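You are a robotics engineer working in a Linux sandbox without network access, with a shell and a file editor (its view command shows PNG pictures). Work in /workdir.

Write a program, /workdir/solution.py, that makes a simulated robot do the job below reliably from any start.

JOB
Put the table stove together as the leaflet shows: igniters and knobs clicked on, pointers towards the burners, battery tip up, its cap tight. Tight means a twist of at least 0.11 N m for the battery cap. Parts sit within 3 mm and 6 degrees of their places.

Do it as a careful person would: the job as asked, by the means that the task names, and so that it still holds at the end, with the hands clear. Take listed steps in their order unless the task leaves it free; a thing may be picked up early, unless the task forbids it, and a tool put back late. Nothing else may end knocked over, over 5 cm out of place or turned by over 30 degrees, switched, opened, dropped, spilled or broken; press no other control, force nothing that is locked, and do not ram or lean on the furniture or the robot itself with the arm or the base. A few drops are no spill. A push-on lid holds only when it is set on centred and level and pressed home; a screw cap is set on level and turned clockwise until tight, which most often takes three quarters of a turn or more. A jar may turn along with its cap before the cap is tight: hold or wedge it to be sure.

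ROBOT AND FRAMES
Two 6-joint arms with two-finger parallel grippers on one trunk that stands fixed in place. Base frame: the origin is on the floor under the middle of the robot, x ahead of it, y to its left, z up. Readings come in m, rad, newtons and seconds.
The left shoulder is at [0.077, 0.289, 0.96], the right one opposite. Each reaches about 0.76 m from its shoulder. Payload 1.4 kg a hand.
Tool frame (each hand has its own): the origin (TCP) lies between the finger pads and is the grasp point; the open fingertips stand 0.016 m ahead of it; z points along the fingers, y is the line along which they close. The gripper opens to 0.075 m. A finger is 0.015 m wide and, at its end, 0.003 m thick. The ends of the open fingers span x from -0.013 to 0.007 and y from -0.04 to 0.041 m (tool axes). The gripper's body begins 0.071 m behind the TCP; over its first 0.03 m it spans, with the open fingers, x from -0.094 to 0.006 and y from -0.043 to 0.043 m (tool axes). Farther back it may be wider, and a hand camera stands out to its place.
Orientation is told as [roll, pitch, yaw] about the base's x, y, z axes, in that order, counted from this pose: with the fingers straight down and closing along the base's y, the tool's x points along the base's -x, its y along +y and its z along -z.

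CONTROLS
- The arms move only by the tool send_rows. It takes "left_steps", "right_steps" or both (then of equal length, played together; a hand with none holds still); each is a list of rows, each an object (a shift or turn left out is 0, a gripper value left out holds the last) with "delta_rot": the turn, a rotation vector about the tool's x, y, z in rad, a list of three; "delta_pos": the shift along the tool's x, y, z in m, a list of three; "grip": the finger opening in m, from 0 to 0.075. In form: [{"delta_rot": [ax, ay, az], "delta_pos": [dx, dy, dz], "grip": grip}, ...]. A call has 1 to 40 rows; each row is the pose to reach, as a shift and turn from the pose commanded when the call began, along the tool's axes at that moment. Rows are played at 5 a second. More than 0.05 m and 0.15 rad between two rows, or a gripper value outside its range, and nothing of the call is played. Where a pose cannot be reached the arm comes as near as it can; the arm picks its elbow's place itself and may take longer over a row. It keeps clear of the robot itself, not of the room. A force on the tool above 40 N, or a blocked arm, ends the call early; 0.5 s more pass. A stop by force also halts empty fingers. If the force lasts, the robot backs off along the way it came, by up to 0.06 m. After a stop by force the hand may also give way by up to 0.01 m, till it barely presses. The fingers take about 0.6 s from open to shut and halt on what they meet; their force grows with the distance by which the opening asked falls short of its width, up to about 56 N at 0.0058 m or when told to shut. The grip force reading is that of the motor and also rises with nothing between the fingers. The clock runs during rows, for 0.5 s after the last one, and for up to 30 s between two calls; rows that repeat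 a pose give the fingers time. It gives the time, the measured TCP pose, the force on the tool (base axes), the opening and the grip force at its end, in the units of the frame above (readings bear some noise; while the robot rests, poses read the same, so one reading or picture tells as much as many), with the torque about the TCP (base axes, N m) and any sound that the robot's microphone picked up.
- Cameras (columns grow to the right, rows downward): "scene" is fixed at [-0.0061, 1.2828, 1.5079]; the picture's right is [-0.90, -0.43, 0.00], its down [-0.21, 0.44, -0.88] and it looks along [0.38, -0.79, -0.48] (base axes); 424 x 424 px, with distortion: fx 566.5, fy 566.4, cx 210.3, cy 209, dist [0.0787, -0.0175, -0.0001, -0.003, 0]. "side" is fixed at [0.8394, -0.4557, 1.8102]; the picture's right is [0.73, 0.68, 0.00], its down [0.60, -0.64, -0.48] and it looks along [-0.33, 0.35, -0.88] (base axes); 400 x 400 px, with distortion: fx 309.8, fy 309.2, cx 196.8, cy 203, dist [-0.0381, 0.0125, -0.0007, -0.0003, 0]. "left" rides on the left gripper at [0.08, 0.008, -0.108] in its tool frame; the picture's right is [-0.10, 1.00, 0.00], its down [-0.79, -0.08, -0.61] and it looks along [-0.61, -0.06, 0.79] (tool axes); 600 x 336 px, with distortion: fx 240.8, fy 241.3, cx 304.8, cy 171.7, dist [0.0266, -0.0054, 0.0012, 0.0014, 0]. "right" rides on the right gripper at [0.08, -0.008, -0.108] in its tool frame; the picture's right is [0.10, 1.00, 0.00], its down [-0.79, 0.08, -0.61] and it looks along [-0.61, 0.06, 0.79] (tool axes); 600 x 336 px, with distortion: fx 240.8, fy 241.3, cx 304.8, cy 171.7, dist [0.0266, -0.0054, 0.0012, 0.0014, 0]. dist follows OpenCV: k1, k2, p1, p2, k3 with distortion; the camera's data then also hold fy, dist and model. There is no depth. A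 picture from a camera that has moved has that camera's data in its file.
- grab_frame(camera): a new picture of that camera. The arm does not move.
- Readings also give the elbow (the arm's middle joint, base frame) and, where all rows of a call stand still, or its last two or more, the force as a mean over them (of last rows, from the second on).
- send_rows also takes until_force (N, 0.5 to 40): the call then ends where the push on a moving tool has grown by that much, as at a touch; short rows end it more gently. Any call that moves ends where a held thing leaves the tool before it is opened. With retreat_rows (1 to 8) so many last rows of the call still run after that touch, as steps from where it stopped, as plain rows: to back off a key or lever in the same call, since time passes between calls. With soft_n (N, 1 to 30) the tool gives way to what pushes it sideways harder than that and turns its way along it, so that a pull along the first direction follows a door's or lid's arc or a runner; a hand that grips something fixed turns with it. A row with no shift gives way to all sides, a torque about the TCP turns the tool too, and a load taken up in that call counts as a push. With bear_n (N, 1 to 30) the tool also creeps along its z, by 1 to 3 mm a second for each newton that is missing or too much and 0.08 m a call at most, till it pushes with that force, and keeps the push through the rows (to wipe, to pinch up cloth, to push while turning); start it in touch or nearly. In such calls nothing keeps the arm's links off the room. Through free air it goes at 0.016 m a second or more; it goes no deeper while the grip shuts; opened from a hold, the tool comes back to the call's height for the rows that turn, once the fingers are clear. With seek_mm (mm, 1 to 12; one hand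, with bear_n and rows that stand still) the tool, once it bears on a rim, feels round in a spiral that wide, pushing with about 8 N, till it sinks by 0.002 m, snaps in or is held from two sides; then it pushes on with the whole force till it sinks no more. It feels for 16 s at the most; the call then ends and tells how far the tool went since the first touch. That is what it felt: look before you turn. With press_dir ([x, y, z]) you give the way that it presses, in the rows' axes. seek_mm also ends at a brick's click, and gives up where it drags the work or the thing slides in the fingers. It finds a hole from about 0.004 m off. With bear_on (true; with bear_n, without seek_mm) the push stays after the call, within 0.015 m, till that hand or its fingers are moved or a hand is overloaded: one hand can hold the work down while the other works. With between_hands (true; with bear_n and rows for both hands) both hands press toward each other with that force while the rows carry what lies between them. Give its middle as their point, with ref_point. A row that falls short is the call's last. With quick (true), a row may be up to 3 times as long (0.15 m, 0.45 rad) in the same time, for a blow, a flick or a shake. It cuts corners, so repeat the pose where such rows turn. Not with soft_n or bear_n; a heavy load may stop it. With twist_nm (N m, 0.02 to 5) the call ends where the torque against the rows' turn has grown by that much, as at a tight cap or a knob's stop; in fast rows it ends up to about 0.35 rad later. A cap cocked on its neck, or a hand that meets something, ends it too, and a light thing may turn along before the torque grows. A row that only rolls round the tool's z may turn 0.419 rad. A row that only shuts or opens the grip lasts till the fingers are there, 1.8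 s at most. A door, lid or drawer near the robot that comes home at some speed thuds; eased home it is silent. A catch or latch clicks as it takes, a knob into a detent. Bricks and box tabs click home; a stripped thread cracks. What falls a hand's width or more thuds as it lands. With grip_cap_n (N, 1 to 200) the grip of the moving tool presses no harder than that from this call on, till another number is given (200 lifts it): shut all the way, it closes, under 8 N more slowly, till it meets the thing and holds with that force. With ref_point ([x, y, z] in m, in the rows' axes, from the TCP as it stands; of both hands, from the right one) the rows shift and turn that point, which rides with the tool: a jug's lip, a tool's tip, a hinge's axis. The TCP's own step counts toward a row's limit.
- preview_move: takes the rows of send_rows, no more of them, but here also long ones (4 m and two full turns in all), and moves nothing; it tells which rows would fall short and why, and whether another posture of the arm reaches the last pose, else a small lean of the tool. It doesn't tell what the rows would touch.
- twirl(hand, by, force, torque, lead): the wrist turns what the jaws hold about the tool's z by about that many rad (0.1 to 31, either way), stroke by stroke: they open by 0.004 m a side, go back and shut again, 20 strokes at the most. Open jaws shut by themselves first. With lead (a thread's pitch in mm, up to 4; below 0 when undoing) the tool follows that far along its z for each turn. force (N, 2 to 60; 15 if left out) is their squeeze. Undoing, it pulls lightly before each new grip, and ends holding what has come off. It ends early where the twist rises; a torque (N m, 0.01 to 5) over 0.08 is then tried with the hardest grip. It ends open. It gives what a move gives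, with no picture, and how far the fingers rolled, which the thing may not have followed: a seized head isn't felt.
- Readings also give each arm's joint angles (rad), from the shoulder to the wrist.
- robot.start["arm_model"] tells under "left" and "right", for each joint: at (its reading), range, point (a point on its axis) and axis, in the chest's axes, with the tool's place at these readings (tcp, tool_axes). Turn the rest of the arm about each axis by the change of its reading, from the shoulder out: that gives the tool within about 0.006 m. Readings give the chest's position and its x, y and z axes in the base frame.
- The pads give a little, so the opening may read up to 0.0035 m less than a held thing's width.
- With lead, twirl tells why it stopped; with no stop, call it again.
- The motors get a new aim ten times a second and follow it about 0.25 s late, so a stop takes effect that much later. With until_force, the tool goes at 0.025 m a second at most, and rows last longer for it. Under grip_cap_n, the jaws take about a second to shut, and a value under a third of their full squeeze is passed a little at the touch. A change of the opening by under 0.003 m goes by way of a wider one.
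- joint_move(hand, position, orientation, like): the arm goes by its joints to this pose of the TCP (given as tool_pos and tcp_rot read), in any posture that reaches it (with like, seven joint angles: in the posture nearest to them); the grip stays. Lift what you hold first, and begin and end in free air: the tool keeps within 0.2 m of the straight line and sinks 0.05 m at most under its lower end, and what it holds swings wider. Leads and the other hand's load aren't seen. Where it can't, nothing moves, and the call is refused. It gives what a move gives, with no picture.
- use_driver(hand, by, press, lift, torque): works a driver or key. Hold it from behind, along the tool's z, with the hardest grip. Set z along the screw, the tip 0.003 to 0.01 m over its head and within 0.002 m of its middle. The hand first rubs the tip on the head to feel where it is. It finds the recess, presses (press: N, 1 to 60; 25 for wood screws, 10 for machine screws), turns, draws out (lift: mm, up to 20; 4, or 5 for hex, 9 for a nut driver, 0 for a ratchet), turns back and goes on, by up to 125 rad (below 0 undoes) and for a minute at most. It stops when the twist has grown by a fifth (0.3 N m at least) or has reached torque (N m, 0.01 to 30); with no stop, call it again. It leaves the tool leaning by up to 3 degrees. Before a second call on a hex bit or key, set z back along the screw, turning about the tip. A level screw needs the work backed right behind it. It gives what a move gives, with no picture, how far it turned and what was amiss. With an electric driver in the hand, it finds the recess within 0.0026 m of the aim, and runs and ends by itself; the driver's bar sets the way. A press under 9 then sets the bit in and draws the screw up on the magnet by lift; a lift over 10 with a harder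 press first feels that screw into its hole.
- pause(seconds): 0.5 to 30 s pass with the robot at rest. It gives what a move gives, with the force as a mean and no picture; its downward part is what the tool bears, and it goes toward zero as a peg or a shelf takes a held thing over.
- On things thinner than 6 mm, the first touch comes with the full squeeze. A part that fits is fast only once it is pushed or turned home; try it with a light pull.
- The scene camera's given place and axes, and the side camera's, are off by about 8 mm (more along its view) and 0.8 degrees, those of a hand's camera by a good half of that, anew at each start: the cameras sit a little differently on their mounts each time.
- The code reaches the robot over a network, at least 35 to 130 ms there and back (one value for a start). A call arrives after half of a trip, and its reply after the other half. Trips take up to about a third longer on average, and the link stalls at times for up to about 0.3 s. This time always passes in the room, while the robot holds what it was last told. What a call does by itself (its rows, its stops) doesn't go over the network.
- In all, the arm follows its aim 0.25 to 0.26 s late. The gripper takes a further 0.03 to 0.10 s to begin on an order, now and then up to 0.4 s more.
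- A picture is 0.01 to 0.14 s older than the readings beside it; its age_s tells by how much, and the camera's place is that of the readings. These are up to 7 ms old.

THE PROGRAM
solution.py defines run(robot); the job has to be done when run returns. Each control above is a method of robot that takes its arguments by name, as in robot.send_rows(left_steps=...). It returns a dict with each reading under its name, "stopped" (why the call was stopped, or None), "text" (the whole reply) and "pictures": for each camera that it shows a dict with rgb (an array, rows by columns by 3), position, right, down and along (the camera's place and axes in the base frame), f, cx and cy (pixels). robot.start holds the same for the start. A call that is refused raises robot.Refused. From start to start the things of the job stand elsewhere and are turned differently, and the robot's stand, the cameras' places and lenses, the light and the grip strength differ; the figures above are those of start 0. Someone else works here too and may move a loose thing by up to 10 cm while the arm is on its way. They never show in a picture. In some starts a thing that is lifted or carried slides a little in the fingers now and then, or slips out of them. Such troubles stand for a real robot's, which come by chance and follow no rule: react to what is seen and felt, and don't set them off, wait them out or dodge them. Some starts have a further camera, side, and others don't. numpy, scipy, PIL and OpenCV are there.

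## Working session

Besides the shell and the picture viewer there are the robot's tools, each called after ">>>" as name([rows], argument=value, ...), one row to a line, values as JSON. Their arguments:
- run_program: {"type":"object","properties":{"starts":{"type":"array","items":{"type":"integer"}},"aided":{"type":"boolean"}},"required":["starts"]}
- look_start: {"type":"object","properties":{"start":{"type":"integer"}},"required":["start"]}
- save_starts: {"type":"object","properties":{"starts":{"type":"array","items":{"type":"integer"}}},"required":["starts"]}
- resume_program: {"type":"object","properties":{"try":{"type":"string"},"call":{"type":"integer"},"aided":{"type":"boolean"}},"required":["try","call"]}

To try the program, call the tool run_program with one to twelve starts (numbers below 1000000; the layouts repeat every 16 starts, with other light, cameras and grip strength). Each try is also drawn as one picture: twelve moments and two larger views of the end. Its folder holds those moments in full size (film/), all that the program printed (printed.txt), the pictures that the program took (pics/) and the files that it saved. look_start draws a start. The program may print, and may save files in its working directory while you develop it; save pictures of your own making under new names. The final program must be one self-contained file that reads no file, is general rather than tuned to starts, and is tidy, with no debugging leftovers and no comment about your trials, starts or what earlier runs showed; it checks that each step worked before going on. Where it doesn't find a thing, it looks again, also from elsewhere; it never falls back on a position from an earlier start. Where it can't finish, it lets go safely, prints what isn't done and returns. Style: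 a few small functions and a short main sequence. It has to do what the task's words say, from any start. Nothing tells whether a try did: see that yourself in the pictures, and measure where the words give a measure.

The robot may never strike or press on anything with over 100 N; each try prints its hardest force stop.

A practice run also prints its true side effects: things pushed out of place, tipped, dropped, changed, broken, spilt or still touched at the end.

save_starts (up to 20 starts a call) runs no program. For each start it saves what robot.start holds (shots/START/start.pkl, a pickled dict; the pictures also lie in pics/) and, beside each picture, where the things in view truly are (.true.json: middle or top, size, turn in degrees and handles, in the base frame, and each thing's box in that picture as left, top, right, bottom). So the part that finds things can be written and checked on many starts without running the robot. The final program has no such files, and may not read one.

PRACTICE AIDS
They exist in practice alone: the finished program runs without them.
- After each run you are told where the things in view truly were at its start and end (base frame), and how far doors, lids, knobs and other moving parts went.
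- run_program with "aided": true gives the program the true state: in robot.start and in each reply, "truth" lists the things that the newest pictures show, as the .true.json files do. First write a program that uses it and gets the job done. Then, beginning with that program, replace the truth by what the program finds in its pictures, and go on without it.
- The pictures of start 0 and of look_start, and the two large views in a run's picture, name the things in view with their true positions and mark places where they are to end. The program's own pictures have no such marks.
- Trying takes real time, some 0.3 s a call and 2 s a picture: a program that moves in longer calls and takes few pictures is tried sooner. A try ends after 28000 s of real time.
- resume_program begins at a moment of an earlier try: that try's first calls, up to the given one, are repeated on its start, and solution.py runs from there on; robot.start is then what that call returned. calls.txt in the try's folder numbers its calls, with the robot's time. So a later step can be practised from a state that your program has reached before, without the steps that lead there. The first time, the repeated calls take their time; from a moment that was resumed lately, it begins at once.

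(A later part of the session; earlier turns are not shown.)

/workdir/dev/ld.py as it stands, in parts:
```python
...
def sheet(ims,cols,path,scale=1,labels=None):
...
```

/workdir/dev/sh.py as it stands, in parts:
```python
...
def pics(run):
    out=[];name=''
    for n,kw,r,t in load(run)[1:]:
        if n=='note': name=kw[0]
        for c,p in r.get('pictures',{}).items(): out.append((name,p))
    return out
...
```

```bash
cd /workdir; for f in dev/ba.py dev/stove_ba.py dev/fing.py dev/base.py dev/kin.py dev/logw.py dev/ld.py dev/sh.py dev/calib1.py; do echo "#### $f"; cat $f; done; echo; tail -40 solution.py; ls start0 start0/pics
```

```text
#### dev/ba.py
from vis0 import *
def bundle(build,par,V,free,scales=(2.5,1.5,1.5,1,1,0.7,0.7,0.5,0.5),psig=2.0):
    """V: dicts with pic,Tc,T,T0,sig,pivot. refines par[free] and v['T']"""
    par=dict(par); p0=np.array([par[k] for k in free],float)
    for sc in scales:
        sh=build(par); shs=[build({**par,k:par[k]+0.05}) for k in free]
        cur=np.array([par[k] for k in free],float)
        A=np.eye(len(free))/psig**2; b=(p0-cur)/psig**2; res={}
        for v in V:
            pic,Tc=v['pic'],v['Tc']
            if 'arg' in v:
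                for s2 in shs+[sh]: s2.set(v['arg'])
            v['T'],v['q'],v['n'],_=fit(pic,Tc,sh,v['T'],v['sig'],v['pivot'],(sc,sc)); T=v['T']
            eye=carry(inverse(T),Tc[:3,3]); P,D,ok=visible(pic,Tc,sh,T); ids=sh.ids[ok]
            if ok.sum()<8: continue
            uv,n,X=project(pic,Tc,T,P[ok],D[ok]); at,w=pic.edges(uv,n,max(2.5*sc,2.5))
            Ti=inverse(Tc); G=np.stack([((pic.pixel(X+1e-4*Ti[:3,i])-uv)*n).sum(1)/1e-4 for i in range(3)],1)
            J=np.c_[G,np.cross(carry(T,P[ok])-v['pivot'],G)]
            Jp=np.stack([((project(pic,Tc,T,s2.outline(eye,sh.cnt)[0][ok],D[ok])[0]-uv)*n).sum(1)/0.05 for s2 in shs],1)
            k=w*np.exp(-0.5*(at/sc)**2); k/=k.sum(1,keepdims=True)+0.15; k*=v.get('w',1); W=k.sum(1); y=(k*at).sum(1)
            Hc=np.linalg.inv((J.T*W)@J+np.diag(0.5/v['sig']**2)); B=(Jp.T*W)@J
            A+=(Jp.T*W)@Jp-B@Hc@B.T; b+=Jp.T@y-B@Hc@(J.T@y)
            for i in np.unique(ids): res.setdefault(i,[]).append((W[ids==i].sum(),(ids==i).sum(),y[ids==i].sum()))
        d=np.linalg.solve(A,b)*1.4
        for k,x in zip(free,d): par[k]+=x
    print({k:round(float(par[k]),2) for k in free}); print('q',np.mean([v['q'] for v in V]).round(3))
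    print('contour support/offset',{int(i):(round(float(np.sum(r,0)[0]/np.sum(r,0)[1]),2),round(float(np.sum(r,0)[2]/(np.sum(r,0)[0]+1e-6)),2)) for i,r in sorted(res.items())})
    return par
#### dev/stove_ba.py
import sys; sys.path.insert(0,'/workdir/dev')
from ld import *; from vis0 import *; from base import rpy2R
np.set_printoptions(linewidth=200,suppress=True,precision=2)
PAR=dict(hx=110,sx=30,sy=96,rL=43,rS=35,hs=10,rhL=15,rhS=15,kx=-78,ky=96,rb=11,hb=3,rk=4,hk=26,tx=-78,rt=11.5,ht=15,pL=37,pS=30,rp=2.5,hp=20,ri=8,sxS=30,syS=96)
def stove(p):
    g=type('o',(),p); rings=[];walls=[];layers=[]
    for x,y,r,rh,pd in ((g.sx,g.sy,g.rL,g.rhL,g.pL),(g.sxS,-g.syS,g.rS,g.rhS,g.pS)):
        rings+=[(r,g.hs,x,y),(r,0,x,y),(rh,g.hs,x,y),(g.rp,g.hs,x-pd,y),(g.rp-0.7,g.hp,x-pd,y)]; walls+=[(r,0,g.hs,x,y),(g.rp,g.hs,g.hp-1,x-pd,y)]; layers+=[(0,r,-5,g.hs,x,y),(0,g.rp,0,g.hp,x-pd,y)]
    for y in (g.ky,-g.ky):
        rings+=[(g.rb,g.hb,g.kx,y),(g.rb,0,g.kx,y),(g.rk-0.7,g.hk,g.kx,y)]; walls+=[(g.rk,g.hb,g.hk-1,g.kx,y)]; layers+=[(0,g.rb,-5,g.hb,g.kx,y),(0,g.rk,0,g.hk,g.kx,y)]
    rings+=[(g.rt,g.ht,g.tx,0),(g.rt,0,g.tx,0),(g.ri,g.ht,g.tx,0)]; walls+=[(g.rt,0,g.ht,g.tx,0)]; layers+=[(0,g.rt,-5,g.ht,g.tx,0)]
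    c=[(g.hx,190,0),(-g.hx,190,0),(-g.hx,-190,0),(g.hx,-190,0)]
    return Shape(rings,walls,layers,[(c[i],c[i-1]) for i in range(4)])
C={15:[0.465,-0.07,0.8],2:[0.465,-0.02,0.8],8:[0.515,0.03,0.8],5:[0.565,-0.02,0.8]}
def gripmask(pic):
    d=(pic.rgb.max(2)<75).astype(np.uint8); m=np.zeros_like(d)
    cv2.fillPoly(m,[np.array([(238,130),(90,265),(140,336),(470,336),(500,265),(368,130),(352,250),(258,250)])],1)
    pic.free=m==0
def views():
    for s in C:
        log=load(f'005_start{s}'); st=log[0][2]
        for i,(n,kw,r,t) in enumerate(log):
            if n=='note' and kw[0]=='stove':
                (side,p),=log[i+1][2]['pictures'].items(); pic=Picture(p); gripmask(pic)
                yield dict(s=s,side=side,pic=pic,rd=log[i-1][2],st=st,Ts=pose(C[s]))
def coarse(pic,shape,T):
    P,D,ok=visible(pic,pic.T,shape,T); best=[]
    th=np.arange(8)*np.pi/8; O=[]
    for a in th:
        g=np.maximum(np.linalg.norm(pic.gx*np.cos(a)+pic.gy*np.sin(a),axis=2)-1.3*np.linalg.norm(pic.gy*np.cos(a)-pic.gx*np.sin(a),axis=2),0)
        O.append(cv2.GaussianBlur(cv2.dilate((g*g/(g*g+64)*pic.free).astype(np.float32),np.ones((3,3))),(0,0),2))
    O=np.array(O); P=P[ok][::2];D=D[ok][::2]; uv,n,X=project(pic,pic.T,T,P,D); b=np.round(np.arctan2(n[:,1],n[:,0])/(np.pi/8)).astype(int)%8
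    rng=np.random.default_rng(0); S=rng.normal(size=(6000,6))*np.r_[[0.006]*3,[0.04]*3]; W=carry(T,P); piv=pic.T[:3,3]+[0,0,0.05]
    Wc=W+S[:,None,:3]+np.cross(S[:,None,3:],W-piv); u=np.round(pic.pixel(carry(inverse(pic.T),Wc))).astype(int)
    sc=O[b,np.clip(u[...,1],0,pic.h-1),np.clip(u[...,0],0,pic.w-1)].mean(1)
    out=[fit(pic,pic.T,shape,nudged(T,S[j],piv),np.r_[[0.01]*3,[0.06]*3],piv) for j in np.argsort(-sc)[:4]]
    return max(out,key=lambda o:o[1])
if __name__=='__main__':
    V=list(views()); sh=stove(PAR)
    for v in V: v['T'],v['q'],v['n'],_=coarse(v['pic'],sh,v['Ts'])
    print(np.array([v['q'] for v in V]))
    pickle.dump([(v['T'],v['q']) for v in V],open('dev/stove_fits.pkl','wb'))
    sheet([draw(v['pic'],v['pic'].T,[(sh,v['T'])],2) for v in V[3:160:45]],2,'v/a.png',0.8)
#### dev/fing.py
import sys; sys.path.insert(0,'/workdir/dev')
from ld import *; from ba import *; from base import rpy2R
np.set_printoptions(linewidth=200,suppress=True,precision=1)
ZO=[15,8,0,-8,-18,-30,-42,-49]
PAR=dict(xf=2,xg=2,zt=16,**{f't{i}':t for i,t in enumerate([3,4.3,6.2,8.5,13,17.5,22.3,24.3])},**{f'b{i}':t for i,t in enumerate([-6,-15,-25,-34,-44])},**{f'i{i}':t for i,t in enumerate([0,0,0,.5,1.5])})
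ZI=[15,9,0,-9,-19]
class Fingers(Shape):
    def __init__(s,p): s.p=p; s.set(0.075)
    def set(s,gap):
        p=s.p; L=[]; g=gap*500
        for sg in (-1,1):
            o=[(p['xf']+(p['xg']-p['xf'])*(15-z)/64,sg*(g+p[f't{i}']),z) for i,z in enumerate(ZO)]
            n=[(p[f'b{i}'],sg*(g+p[f'i{i}']),z) for i,z in enumerate(ZI)]
            L+=list(zip(o,o[1:]))+list(zip(n,n[1:]))+[((p['xf'],sg*(g+.8),p['zt']),(p['xf'],sg*(g+2.2),p['zt']))]
        Shape.__init__(s,lines=L)
V=[]
def add(p,rd,side,key):
    pic=Picture(p); tool=pose(rd[side+'_tool_pos'],rpy2R(rd[side+'_tcp_rot'])); Tc=inverse(tool)@pic.T
    V.append(dict(pic=pic,Tc=Tc,T=np.eye(4),sig=np.r_[[0.005]*3,[0.008]*3],pivot=Tc[:3,3],key=key,side=side,arg=rd[side+'_finger_gap']))
for s in range(16):
    st=pickle.load(open(f'shots/{s}/start.pkl','rb'))
    for side in ('left','right'): add(st['pictures'][side],st,side,s)
for run in ('004_start31','004_start47'):
    st=load(run)[0][2]
    for side in ('left','right'): add(st['pictures'][side],st,side,run)
N=len(V)
log=load('005_start15')
for i,(n,kw,r,t) in enumerate(log):
    if n=='note' and kw[0]=='gap':
        (side,p),=log[i+1][2]['pictures'].items()
        if log[i-1][2][side+'_finger_gap']>0.01: add(p,log[i-1][2],side,'gap'); V[-1]['w']=3
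PAR.update(xf=4.5,xg=4.5,t0=3,t1=3.9,t2=5.1,t3=6.9,t4=9.7,t5=15,t6=20,t7=23,b0=-5.5,b1=-11.5,b2=-21,b3=-28.5,b4=-37.5,i2=0.2,i3=.5,i4=1.1)
sh=Fingers(PAR)
def coarse(v,sh):
    sh.set(v['arg']); pic=v['pic']; dark=cv2.GaussianBlur(np.log(pic.rgb.max(2)+10.0),(0,0),1.0)
    P,D,ok=visible(pic,v['Tc'],sh,np.eye(4)); g=np.arange(-14,14.1,1.0)*MM; S=np.stack(np.meshgrid(g,g[4:-4],g),-1).reshape(-1,3)
    P=P[::3]; out=np.sign(P[:,1])*np.where(abs(P[:,1])>v['arg']/2+0.002,1,-1); sc=0
    for d,w in ((0.0015,1),(-0.0015,-1)):
        u=np.round(pic.pixel(carry(inverse(v['Tc']),P+out[:,None]*[0,d,0]+S[:,None]))).astype(int); sc=sc+w*dark[np.clip(u[...,1],0,335),np.clip(u[...,0],0,599)].mean(1)
    return pose(S[np.argmax(sc)])
for v in V: v['T']=fit(v['pic'],v['Tc'],sh,coarse(v,sh),v['sig'],v['pivot'],(2.5,1.5,1))[0]
par=bundle(Fingers,PAR,V,[k for k in PAR if k not in('xf','zt','i0','i1')],scales=(1.5,1,1,.7,.7,.5,.5,.5,.5),psig=4)
sh=Fingers(par); E=[]
for v in V:
    sh.set(v['arg']); T,q,n,cov=fit(v['pic'],v['Tc'],sh,pose(carry(v['T'],v['pivot'])-v['pivot']),v['sig'],v['pivot'],(2.5,1.5,1,.7,.5)); v['T']=T
    Tc=inverse(T)@v['Tc']; E.append(np.r_[(Tc[:3,3]-v['Tc'][:3,3])*1e3,rotvec(T[:3,:3].T)/DEG,q*10,Tc[:3,3]*1e3,np.sqrt(np.diag(cov))[:3]*1e3])
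E=np.array(E); print(E[N:]); print(E[[4,5,10,11,16,17,30,31]]); E=E[:N]; print('mean',E.mean(0),'std',E.std(0)); print(E[::2].mean(0),E[1::2].mean(0))
sheet([draw(v['pic'],v['Tc'],[(sh,v['T'])],3)[330:900,200:1600] for v in V[:8:3]],1,'v/a.png',0.8)
#### dev/base.py
import numpy as np, cv2, time, pickle, os, sys
from scipy.spatial.transform import Rotation as Rot
R0=np.diag([-1.,1.,-1.])
def rpy2R(r): return Rot.from_euler('xyz',r).as_matrix()@R0
def R2rpy(R): return Rot.from_matrix(R@R0).as_euler('xyz')
class Arm:
    def __init__(s,robot,side):
        s.r=robot; s.side=side; s.last=robot.start
        s.p=np.array(robot.start[side+'_tool_pos']); s.R=rpy2R(robot.start[side+'_tcp_rot'])
    def rows(s,p,R,n=None,step=0.04,rstep=0.14):
        d=s.R.T@(np.array(p)-s.p); rv=Rot.from_matrix(s.R.T@R).as_rotvec()
        n=n or max(1,int(np.ceil(max(np.linalg.norm(d)/step,np.linalg.norm(rv)/rstep))))
        return [dict(delta_pos=(d*(i+1)/n).tolist(),delta_rot=(rv*(i+1)/n).tolist()) for i in range(n)]
    def go(s,p,R=None,grip=None,hold=0,n=None,**kw):
        R=s.R if R is None else R
        rows=s.rows(p,R,n); rows+= [dict(rows[-1]) for _ in range(hold)]
        if grip is not None:
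            for r in rows: r['grip']=grip
        s.last=s.r.send_rows(**{s.side+'_steps':rows},**kw); s.p=np.array(p,float); s.R=R
        return s.last
    def pos(s): return np.array(s.last[s.side+'_tool_pos'])
    def rot(s): return rpy2R(s.last[s.side+'_tcp_rot'])
#### dev/kin.py
import numpy as np
from scipy.spatial.transform import Rotation as Rot
class Kin:
    def __init__(s,start,side):
        m=start['arm_model'][side]; use=[0,1,3,4,5,6]; s.use=use
        s.q0=np.array(m['at'])[use]; s.lim=np.array(m['range'])[use]
        s.pt=np.array(m['point'])[use]+start['chest position']; s.ax=np.array(m['axis'])[use]
        s.ax/=np.linalg.norm(s.ax,axis=1)[:,None]
        s.T0=np.eye(4); s.T0[:3,:3]=Rot.from_matrix(np.array(m['tool_axes']).T).as_matrix(); s.T0[:3,3]=np.array(m['tcp'])+start['chest position']
    def fk(s,q,jac=False):
        T=np.eye(4); A=[];P=[]
        for a,p,d in zip(s.ax,s.pt,q-s.q0):
            A.append(T[:3,:3]@a); P.append(T[:3,:3]@p+T[:3,3])
            M=np.eye(4); M[:3,:3]=Rot.from_rotvec(a*d).as_matrix(); M[:3,3]=p-M[:3,:3]@p
            T=T@M
        T=T@s.T0
        if not jac: return T
        A=np.array(A);P=np.array(P)
        return T,np.vstack([np.cross(A,T[:3,3]-P).T,A.T])
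    def ik(s,T,q,it=40):
        q=q.copy()
        for i in range(it):
            F,J=s.fk(q,True)
            e=np.r_[T[:3,3]-F[:3,3],Rot.from_matrix(T[:3,:3]@F[:3,:3].T).as_rotvec()]
            if np.abs(e).max()<1e-5: return q,True
            dq=np.linalg.solve(J.T@J+1e-5*np.eye(6),J.T@e)
            q=np.clip(q+dq*min(1,0.4/np.abs(dq).max()),s.lim[:,0],s.lim[:,1])
        return q,False
#### dev/logw.py
class Logged:
    """development only: records every call"""
    def __init__(s,robot):
        s._r=robot; s.start=robot.start; s.Refused=robot.Refused; s.log=[('start',{},s._pack(robot.start),time.time())]
    def _pack(s,r):
        r=dict(r); r['pictures']={c:{**p,'rgb':cv2.imencode('.png',p['rgb'])[1]} for c,p in r.get('pictures',{}).items()}
        return r
    def __getattr__(s,n):
        f=getattr(s._r,n)
        def g(**kw):
            r=f(**kw); s.log.append((n,kw,s._pack(r),time.time())); return r
        return g
    def note(s,*a): s.log.append(('note',a,{},time.time()))
    def save(s): pickle.dump(s.log,open('log.pkl','wb'))
#### dev/ld.py
import pickle,cv2,glob,numpy as np
def load(run):
    d=glob.glob(f'/workdir/runs/{run}*')[0]
    log=pickle.load(open(d+'/log.pkl','rb'))
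    for n,kw,r,t in log:
        for c,p in r.get('pictures',{}).items(): p['rgb']=cv2.imdecode(p['rgb'],1)
    return log
def sheet(ims,cols,path,scale=1,labels=None):
    ims=[cv2.resize(np.ascontiguousarray(i[...,::-1]),None,fx=scale,fy=scale,interpolation=cv2.INTER_CUBIC) for i in ims]
    h=max(i.shape[0] for i in ims); w=max(i.shape[1] for i in ims)
    S=np.zeros((h*((len(ims)+cols-1)//cols),w*cols,3),np.uint8)
    for k,i in enumerate(ims):
        cv2.putText(i,str(labels[k] if labels else k),(4,16),0,0.55,(0,255,255),1)
        S[k//cols*h:k//cols*h+i.shape[0],k%cols*w:k%cols*w+i.shape[1]]=i
    cv2.imwrite(path,S)
#### dev/sh.py
import sys; sys.path.insert(0,'/workdir/dev')
from ld import *
def pics(run):
    out=[];name=''
    for n,kw,r,t in load(run)[1:]:
        if n=='note': name=kw[0]
        for c,p in r.get('pictures',{}).items(): out.append((name,p))
    return out
if __name__=='__main__':
    P=pics(sys.argv[1]); a,b=(int(sys.argv[2]),int(sys.argv[3])) if len(sys.argv)>2 else (0,99)
    sheet([p['rgb'] for n,p in P[a:b]],3,'v/a.png',1,[f'{i+a} {n}' for i,(n,p) in enumerate(P[a:b])])
#### dev/calib1.py
from calib0 import *
import copy
for s in C:
    for side in ('left','right'):
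        d=[x for x in D if x['s']==s and x['side']==side and x['score']>0.6]; k=Kin(d[0]['st'],side)
        Ts=pose(np.array(C[s])+[0,0,0.006]); Q=[k.ik(x['tool'],x['q'][k.use])[0] for x in d]; G=[grav(k,q) for q in Q]
        M0=inverse(d[0]['tool'])@d[0]['cam']
        def model(p,q,g):
            k2=copy.copy(k); k2.pt=k.pt.copy(); k2.T0=k.T0.copy()
            for j in (1,2,3):
                u=unit(k.pt[j+1]-k.pt[j])*p[24+j-1]; k2.pt[j+1:]+=u; k2.T0[:3,3]+=u
            return nudged(k2.fk(q+p[:6]+p[12:18]*g+p[27:33]*(q-[0,.5,1.3,1,1.57,0])),p[18:24],k.pt[0])@pose(p[6:9],p[9:12])@M0
        B=[model(np.zeros(33),q,g) for q,g in zip(Q,G)]
        def err(T,E): return np.r_[(E[:3,3]-T[:3,3])/0.001,rotvec(E[:3,:3]@T[:3,:3].T)/0.004]
        def res(p): return np.ravel([err(model(p,q,g),Ts@x['rel']) for x,q,g in zip(d,Q,G)])
        p=np.zeros(33); e=1e-5
        J=np.stack([(res(p)-res(p+e*v))/e for v in np.eye(33)],1)
        print(s,side)
        for name,g,b,l,gain in (('off',0,0,0,0),('base',0,1,0,0),('link',0,0,1,0),('gain',0,0,0,1),('all',1,1,1,1)):
            sg=np.r_[[0.04]*6,[0.005]*3,[0.008]*3,[0.01*g]*6,[0.005*b]*3,[0.01*b]*3,[0.003*l]*3,[0.01*gain]*6]+1e-7; p=np.zeros(33)
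            for it in range(4):
                r=res(p); w=1/(1+r*r/4); p+=np.linalg.solve((J.T*w)@J+np.diag(1/sg**2),(J.T*w)@r-p/sg**2)
            r=res(p).reshape(-1,6)*np.r_[[1]*3,[.004/DEG]*3]
            print('  ',name,np.sqrt((r**2).mean(0)),*(((p[:6]/DEG).round(1),(p[12:18]*1e3).round(0),(p[18:27]*1e3).round(0),(p[27:]*1e3).round(0)) if name=='all' else ()))

        return r
    def __getattr__(s,n):
        f=getattr(s._r,n)
        def g(**kw):
            r=f(**kw); s.log.append((n,kw,s._pack(r),time.time())); return r
        return g
    def note(s,*a): s.log.append(('note',a,{},time.time()))
    def save(s): pickle.dump(s.log,open('log.pkl','wb'))
def run(robot):
    robot=Logged(robot)
    A={s:Arm(robot,s) for s in ('left','right')}; K={s:Kin(robot.start,s) for s in A}
    n=int(os.getcwd().split('start')[-1]); rng=np.random.default_rng(n)
    c=np.array({15:[0.465,-0.07,0.8],2:[0.465,-0.02,0.8],8:[0.515,0.03,0.8],5:[0.565,-0.02,0.8]}[n%16])
    base={'left':np.array([0.06,0.3,0]),'right':np.array([0.06,-0.3,0])}
    park={'left':[0.25,0.45,0.97],'right':[0.25,-0.45,0.97]}
    for s in A: A[s].go(park[s],rpy2R([0,0,0]))
    for s in A:
        a=A[s]; k=0
        while k<16:
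            tgt=c+[rng.uniform(-0.08,0.04),rng.uniform(-0.1,0.1),0]
            d=tgt-base[s]; yaw=np.arctan2(d[1],d[0])+rng.uniform(-1,1)*(1.6 if k%2 else 0.4)
            R=rpy2R([rng.uniform(-0.15,0.15),np.radians(rng.uniform(-35,20)),yaw])
            p=tgt-R@np.array([-0.5,0,0.87])*rng.uniform(0.06,0.17)
            T=np.eye(4); T[:3,:3]=R; T[:3,3]=p
            q,ok=K[s].ik(T,np.array([0,0.5,1.2,1.2,1.57,0]))
            if not ok or p[2]<0.865 or p[0]>c[0]+0.07 or q[2]<0.3: continue
            a.go(a.p+[0,0,0.015]); a.go(p,R,hold=3); robot.note('stove',q); robot.grab_frame(camera=s); k+=1
            if k in (4,8):
                for j in range(2):
                    p2=p+rng.uniform(-0.012,0.012,3)+[0,0,0.005]; a.go(p2,R,hold=3); robot.note('stove',q); robot.grab_frame(camera=s)
        a.go(a.p+[0,0,0.03]); a.go(park[s],rpy2R([0,0,0]))
    if n%16==15:
        for s,y in (('left',0.13),('right',-0.13)):
            A[s].go([0.4,y,1.05],rpy2R([0,-0.9,0]))
            for g in (0.075,0.05,0.025,0.0):
                A[s].go(A[s].p,grip=g,hold=4); robot.note('gap'); robot.grab_frame(camera=s)
        A['left'].go([0.36,0.08,0.93],rpy2R([0,0,0]),grip=0.04)
        A['right'].go([0.36,-0.06,0.97],rpy2R([0,-0.5,1.57]),grip=0.075,hold=2); robot.note('side'); robot.grab_frame(camera='right')
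        A['left'].go([0.36,0.1,0.93],rpy2R([0,0,1.2]),hold=2); robot.note('side'); robot.grab_frame(camera='right')
    robot.save()
start0:
pics

start0/pics:
000_left.json
000_left.png
000_right.json
000_right.png
000_scene.json
000_scene.png
000_side.json
000_side.png
```

View /workdir/start0/pics/000_side.png

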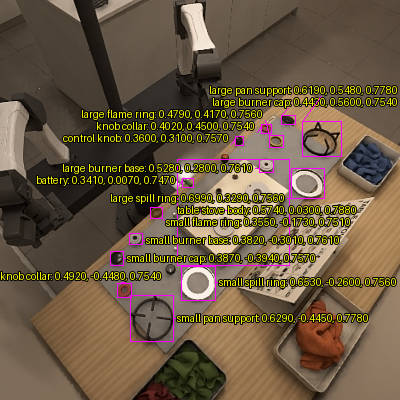

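View /workdir/start0/pics/000_scene.png

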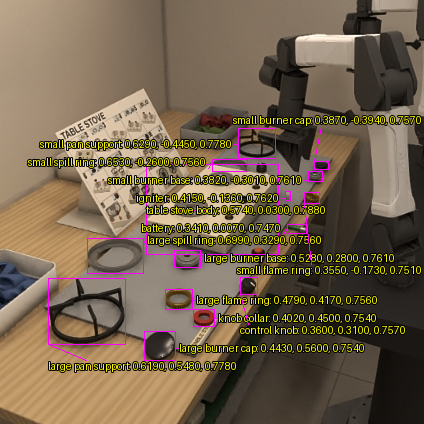

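```bash
cd /workdir; python dev/sh.py 004_start15 0 12; cp v/a.png v/b.png;  python dev/sh.py 004_start15 12 24; python - <<'E'
import sys; sys.path.insert(0,'dev')
from sh import *
for r in ('004_start15','004_start31','004_start47'):
    print(r,[n for n,p in pics(r)])
E
cat shots/15/pics/000_side.true.json | head -c 1500
```

```text
004_start15 ['Lbase', 'Lbase', 'Lflame', 'Lflame', 'Lcap', 'Lcap', 'collar', 'collar', 'Lspill', 'Lspill', 'Lpan', 'Lpan']
004_start31 ['Sbase', 'Sbase', 'Sflame', 'Sflame', 'Scap', 'Scap', 'ign', 'ign', 'bcap', 'bcap', 'bat', 'Span']
004_start47 ['kS', 'kS', 'tube', 'tube', 'pinS', 'pinS', 'seatS', 'seatS', 'all', 'leaf', 'pinL', 'pinL', 'seatL', 'seatL']
{"time_s": 0.0, "things": [{"name": "table stove body", "centre": [0.474, -0.07, 0.788], "size": [0.38, 0.238, 0.076], "yaw": -90.0, "tilt": 0, "foot_top_z": [0.75, 0.826], "box": [136, 141, 272, 245]}, {"name": "large spill ring", "centre": [0.553, 0.22, 0.756], "size": [0.132, 0.132, 0.013], "yaw": -90.0, "tilt": 0, "foot_top_z": [0.75, 0.763], "box": [93, 207, 136, 243]}, {"name": "large burner base", "centre": [0.428, 0.18, 0.761], "size": [0.058, 0.058, 0.022], "yaw": -90.0, "tilt": 0, "foot_top_z": [0.75, 0.772], "box": [140, 232, 160, 249]}, {"name": "large flame ring", "centre": [0.39, 0.26, 0.756], "size": [0.058, 0.058, 0.012], "yaw": -63.0, "tilt": 0, "foot_top_z": [0.75, 0.762], "box": [125, 256, 146, 275]}, {"name": "large burner cap", "centre": [0.319, 0.362, 0.757], "size": [0.06, 0.06, 0.014], "yaw": 129.0, "tilt": 0, "foot_top_z": [0.75, 0.764], "box": [110, 292, 132, 312]}, {"name": "large pan support", "centre": [0.536, 0.413, 0.778], "size": [0.147, 0.147, 0.056], "yaw": 157.0, "tilt": 0, "foot_top_z": [0.75, 0.806], "box": [37, 234, 89, 285]}, {"name": "knob collar",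 "centre": [0.289, 0.145, 0.754], "size": [0.044, 0.044, 0.009], "yaw": 38.0, "tilt": 0, "foot_top_z": [0.75, 0.759], "box": [182, 259, 190, 274]}, {"name": "small spill ring", "centre": [0.53, -0.333, 0.756], "size": [0.116, 0.116, 0.013], "yaw": 92.0, "tilt": 0, "foot_top_z": [0.75, 0.763], "box": [233, 136, 266, 161]}, {"name": "small burner base", "centre": [0.421, -0.512, 0.761], "size": Traceback (most recent call last):
  File "/workdir/dev/sh.py", line 11, in <module>
    sheet([p['rgb'] for n,p in P[a:b]],3,'v/a.png',1,[f'{i+a} {n}' for i,(n,p) in enumerate(P[a:b])])
    ~~~~~^^^^^^^^^^^^^^^^^^^^^^^^^^^^^^^^^^^^^^^^^^^^^^^^^^^^^^^^^^^^^^^^^^^^^^^^^^^^^^^^^^^^^^^^^^^^
  File "/workdir/dev/ld.py", line 10, in sheet
    h=max(i.shape[0] for i in ims); w=max(i.shape[1] for i in ims)
ValueError: max() iterable argument is empty
```

View /workdir/v/b.png

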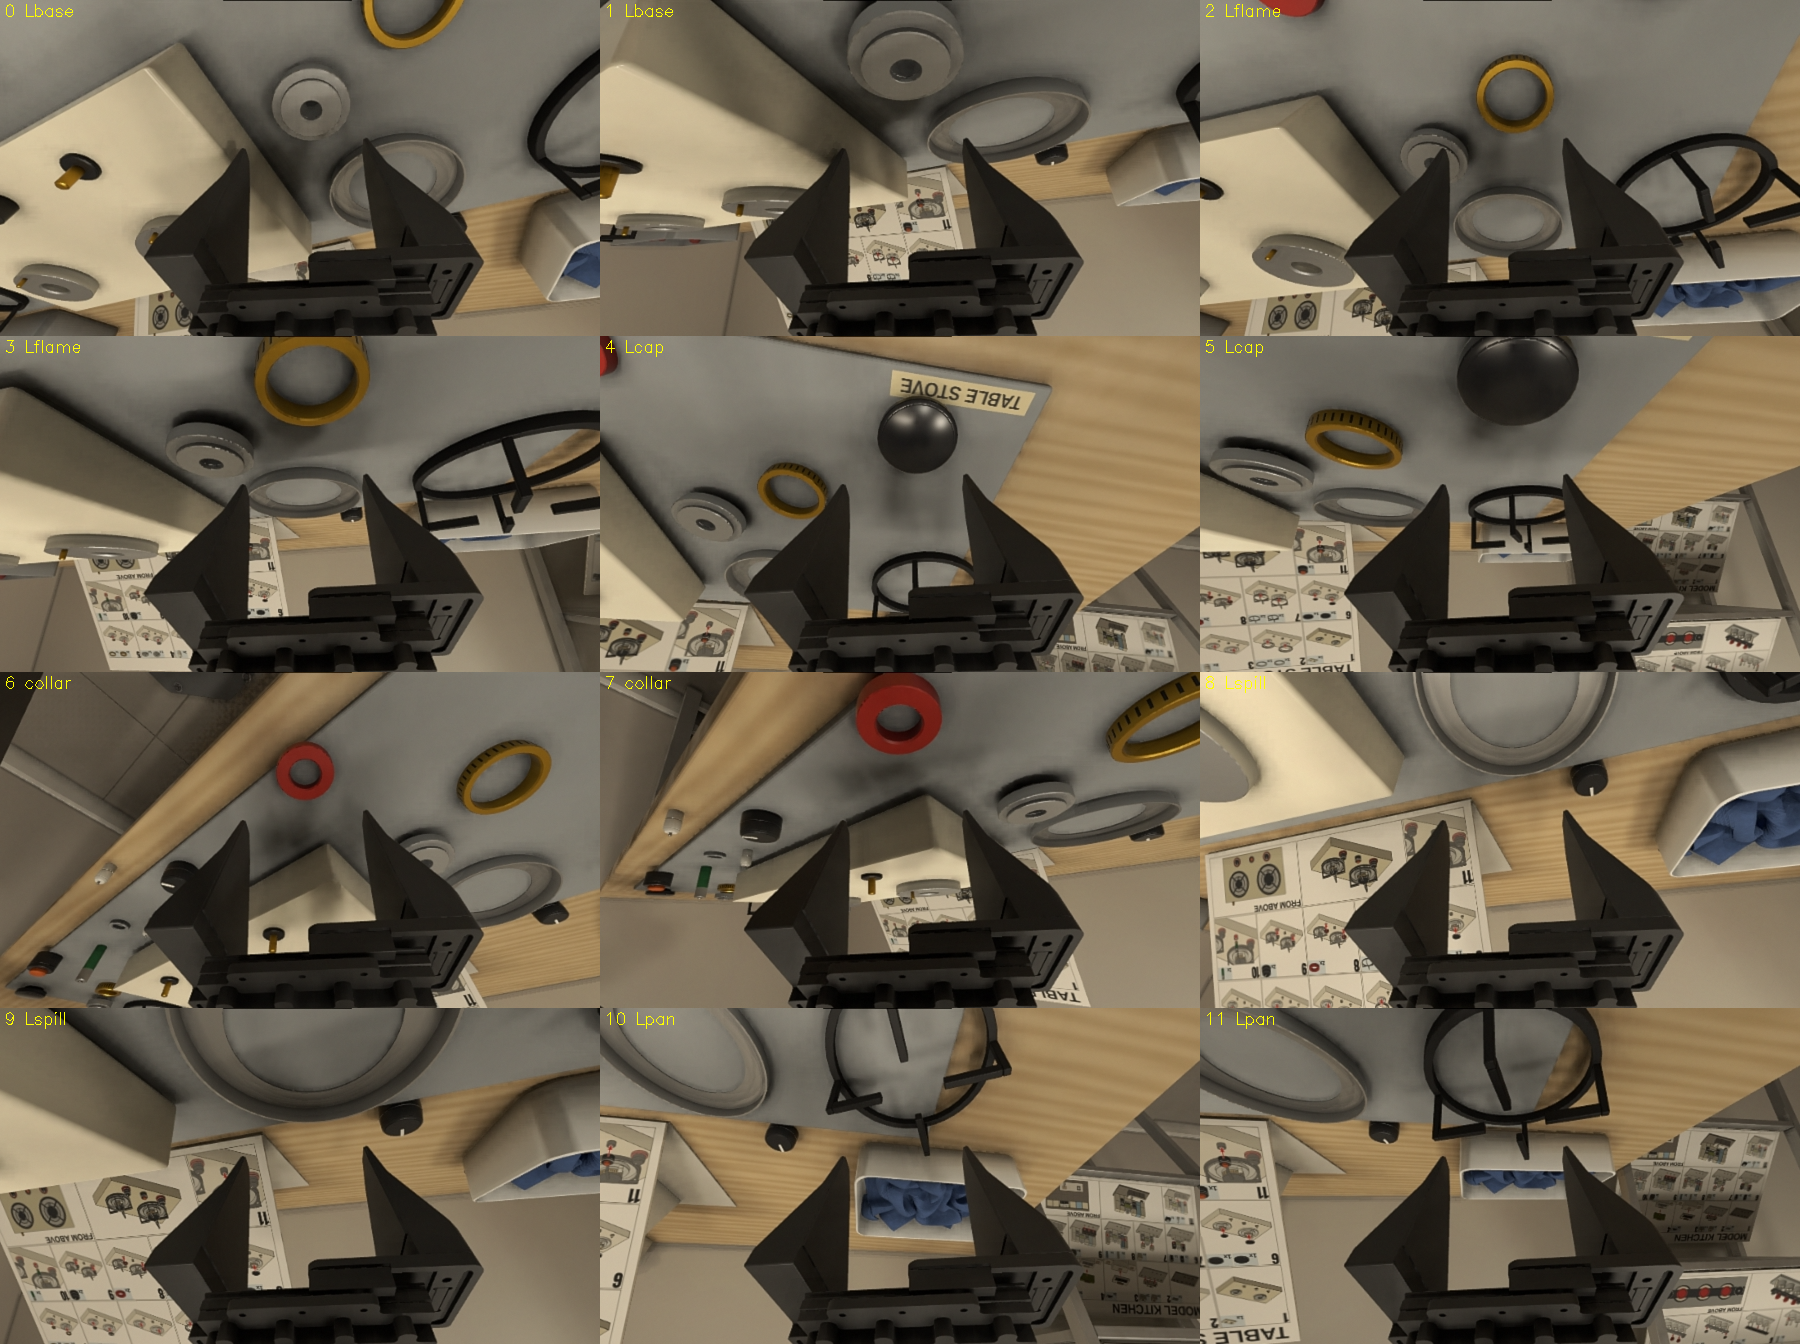

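```bash
cd /workdir; python dev/sh.py 004_start31 0 12; cp v/a.png v/b.png;  python dev/sh.py 004_start47 0 12
```

```text
(no output)
```

View /workdir/v/b.png

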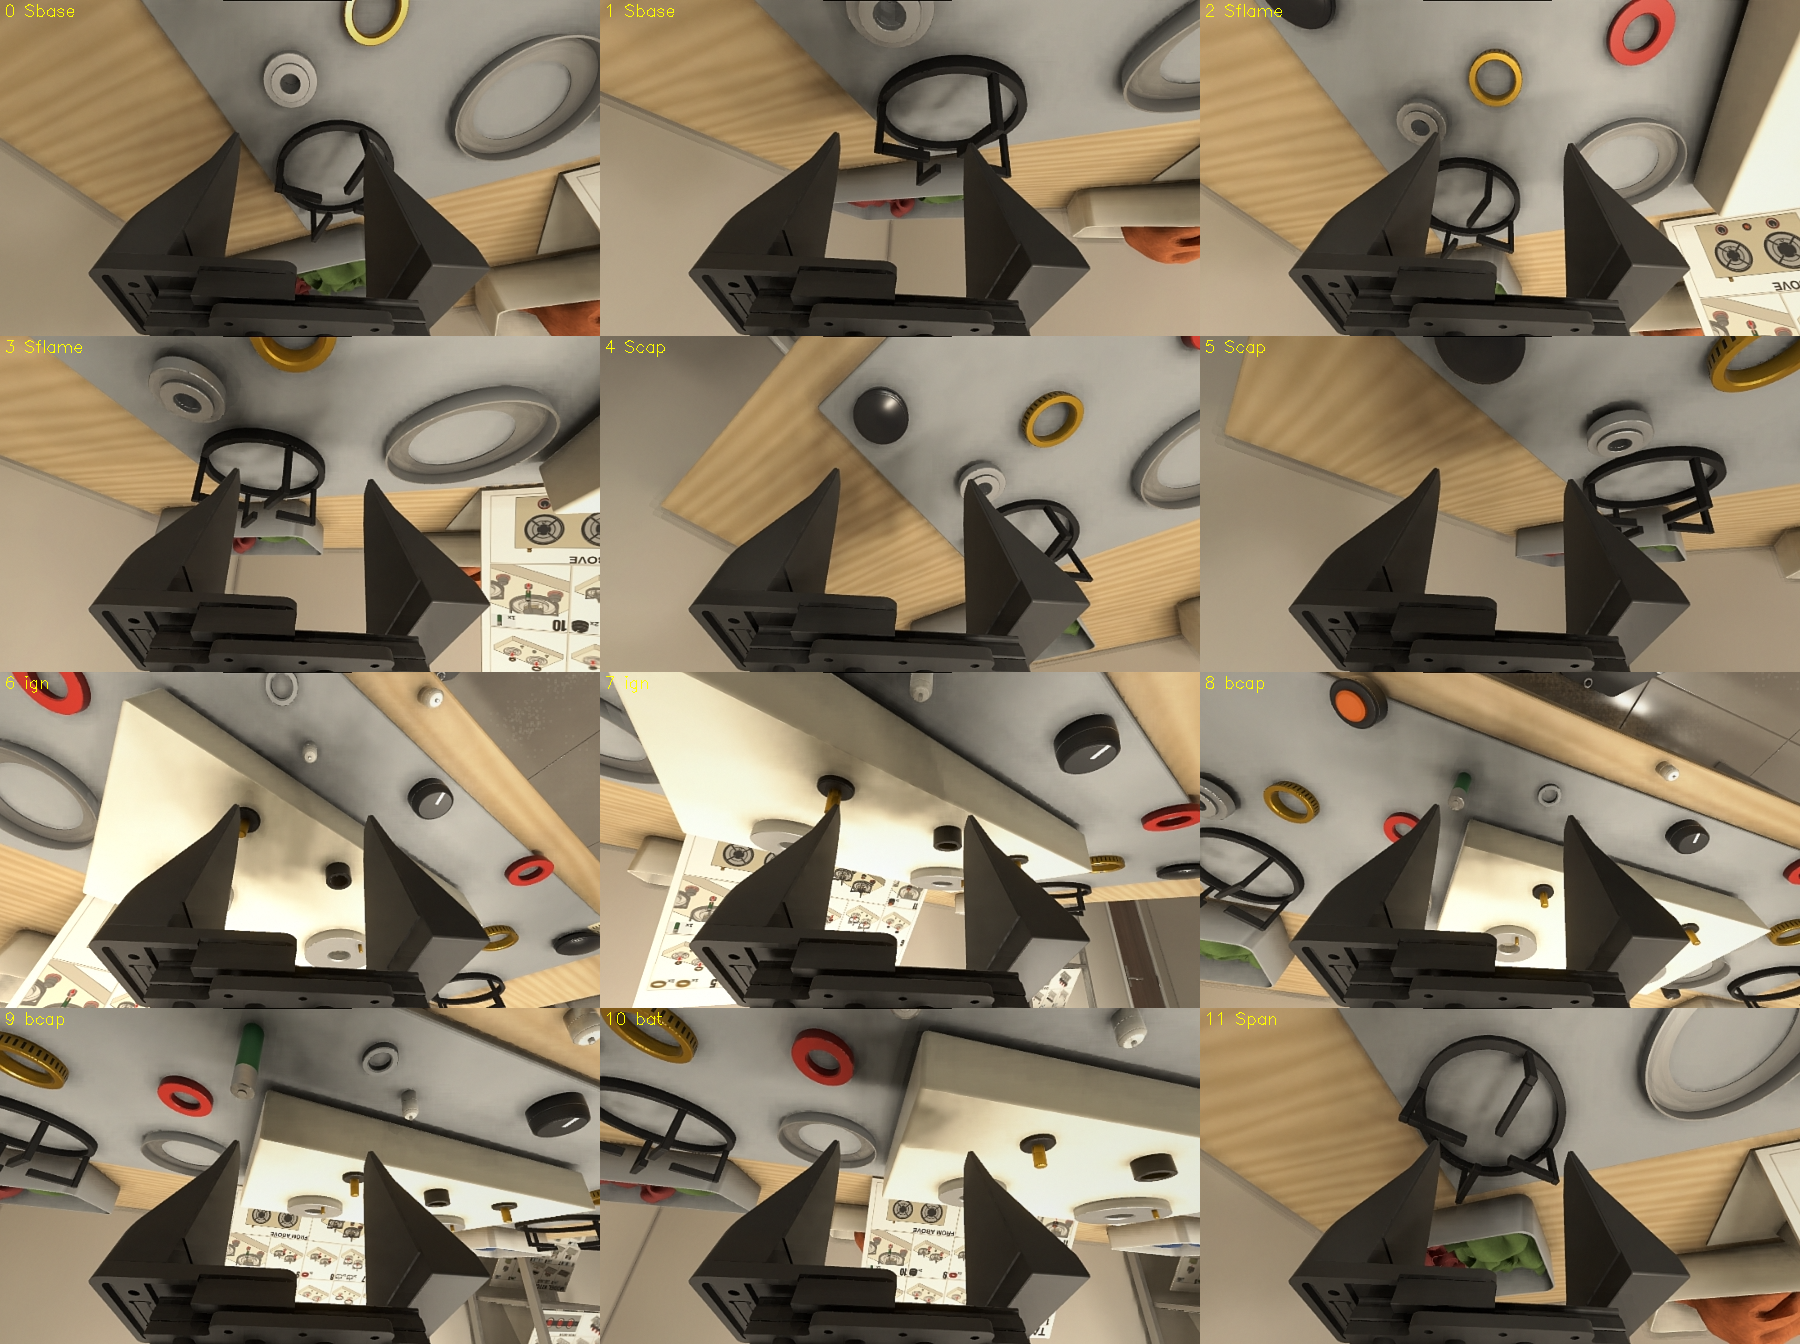

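View /workdir/v/a.png

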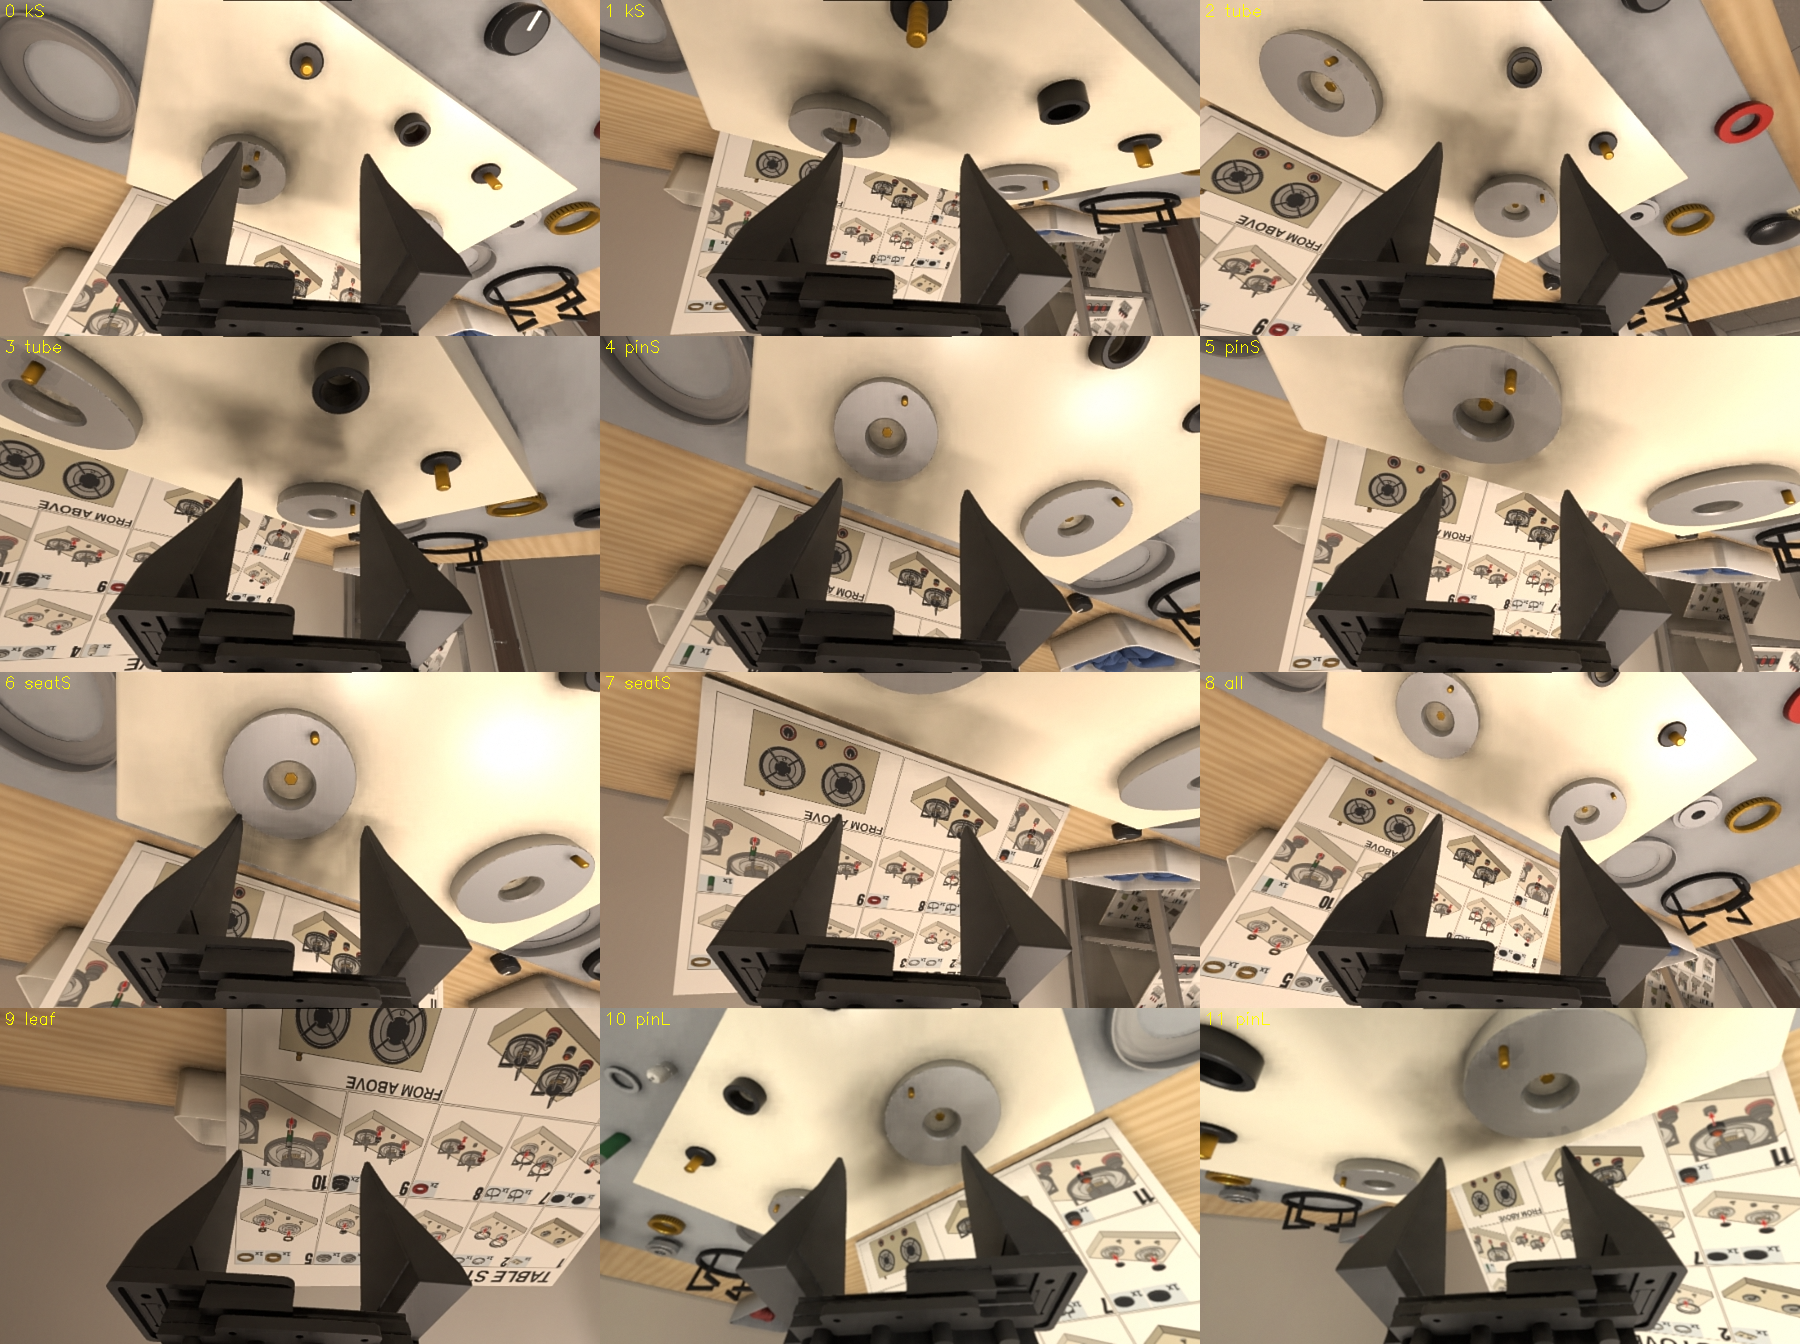

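```bash
cd /workdir; cat > dev/crop.py <<'E'
import sys; sys.path.insert(0,'/workdir/dev')
from sh import *
def crop(p,u,v,h,size=440,gamma=1.0):
    k=size/(2*h); M=np.array([[-k,0,size/2+k*u],[0,-k,size/2+k*v]])
    im=cv2.warpAffine(p['rgb'],M,(size,size),flags=cv2.INTER_LANCZOS4)
    return (255*(im/255)**gamma).astype(np.uint8)
E
python - <<'E'
import sys; sys.path.insert(0,'dev')
from crop import *
A=pics('004_start15');B=pics('004_start31');C=pics('004_start47')
L=[crop(A[3][1],210,115,52),crop(A[5][1],62,135,58),crop(A[5][1],155,103,58),crop(A[7][1],435,130,45),
crop(A[7][1],161,154,28,gamma=.6),crop(A[7][1],73,150,20),crop(A[7][1],57,210,22,gamma=.6),crop(A[7][1],298,45,50),
crop(B[8][1],158,32,36,gamma=.6),crop(B[9][1],247,55,42),crop(B[10][1],530,22,26),crop(B[7][1],487,72,40,gamma=.6),
crop(B[5][1],420,95,42),crop(B[3][1],472,98,95),crop(B[1][1],350,120,85,gamma=.6),crop(A[11][1],320,75,100,gamma=.6)]
sheet(L,4,'v/a.png')
E
```

```text
(no output)
```

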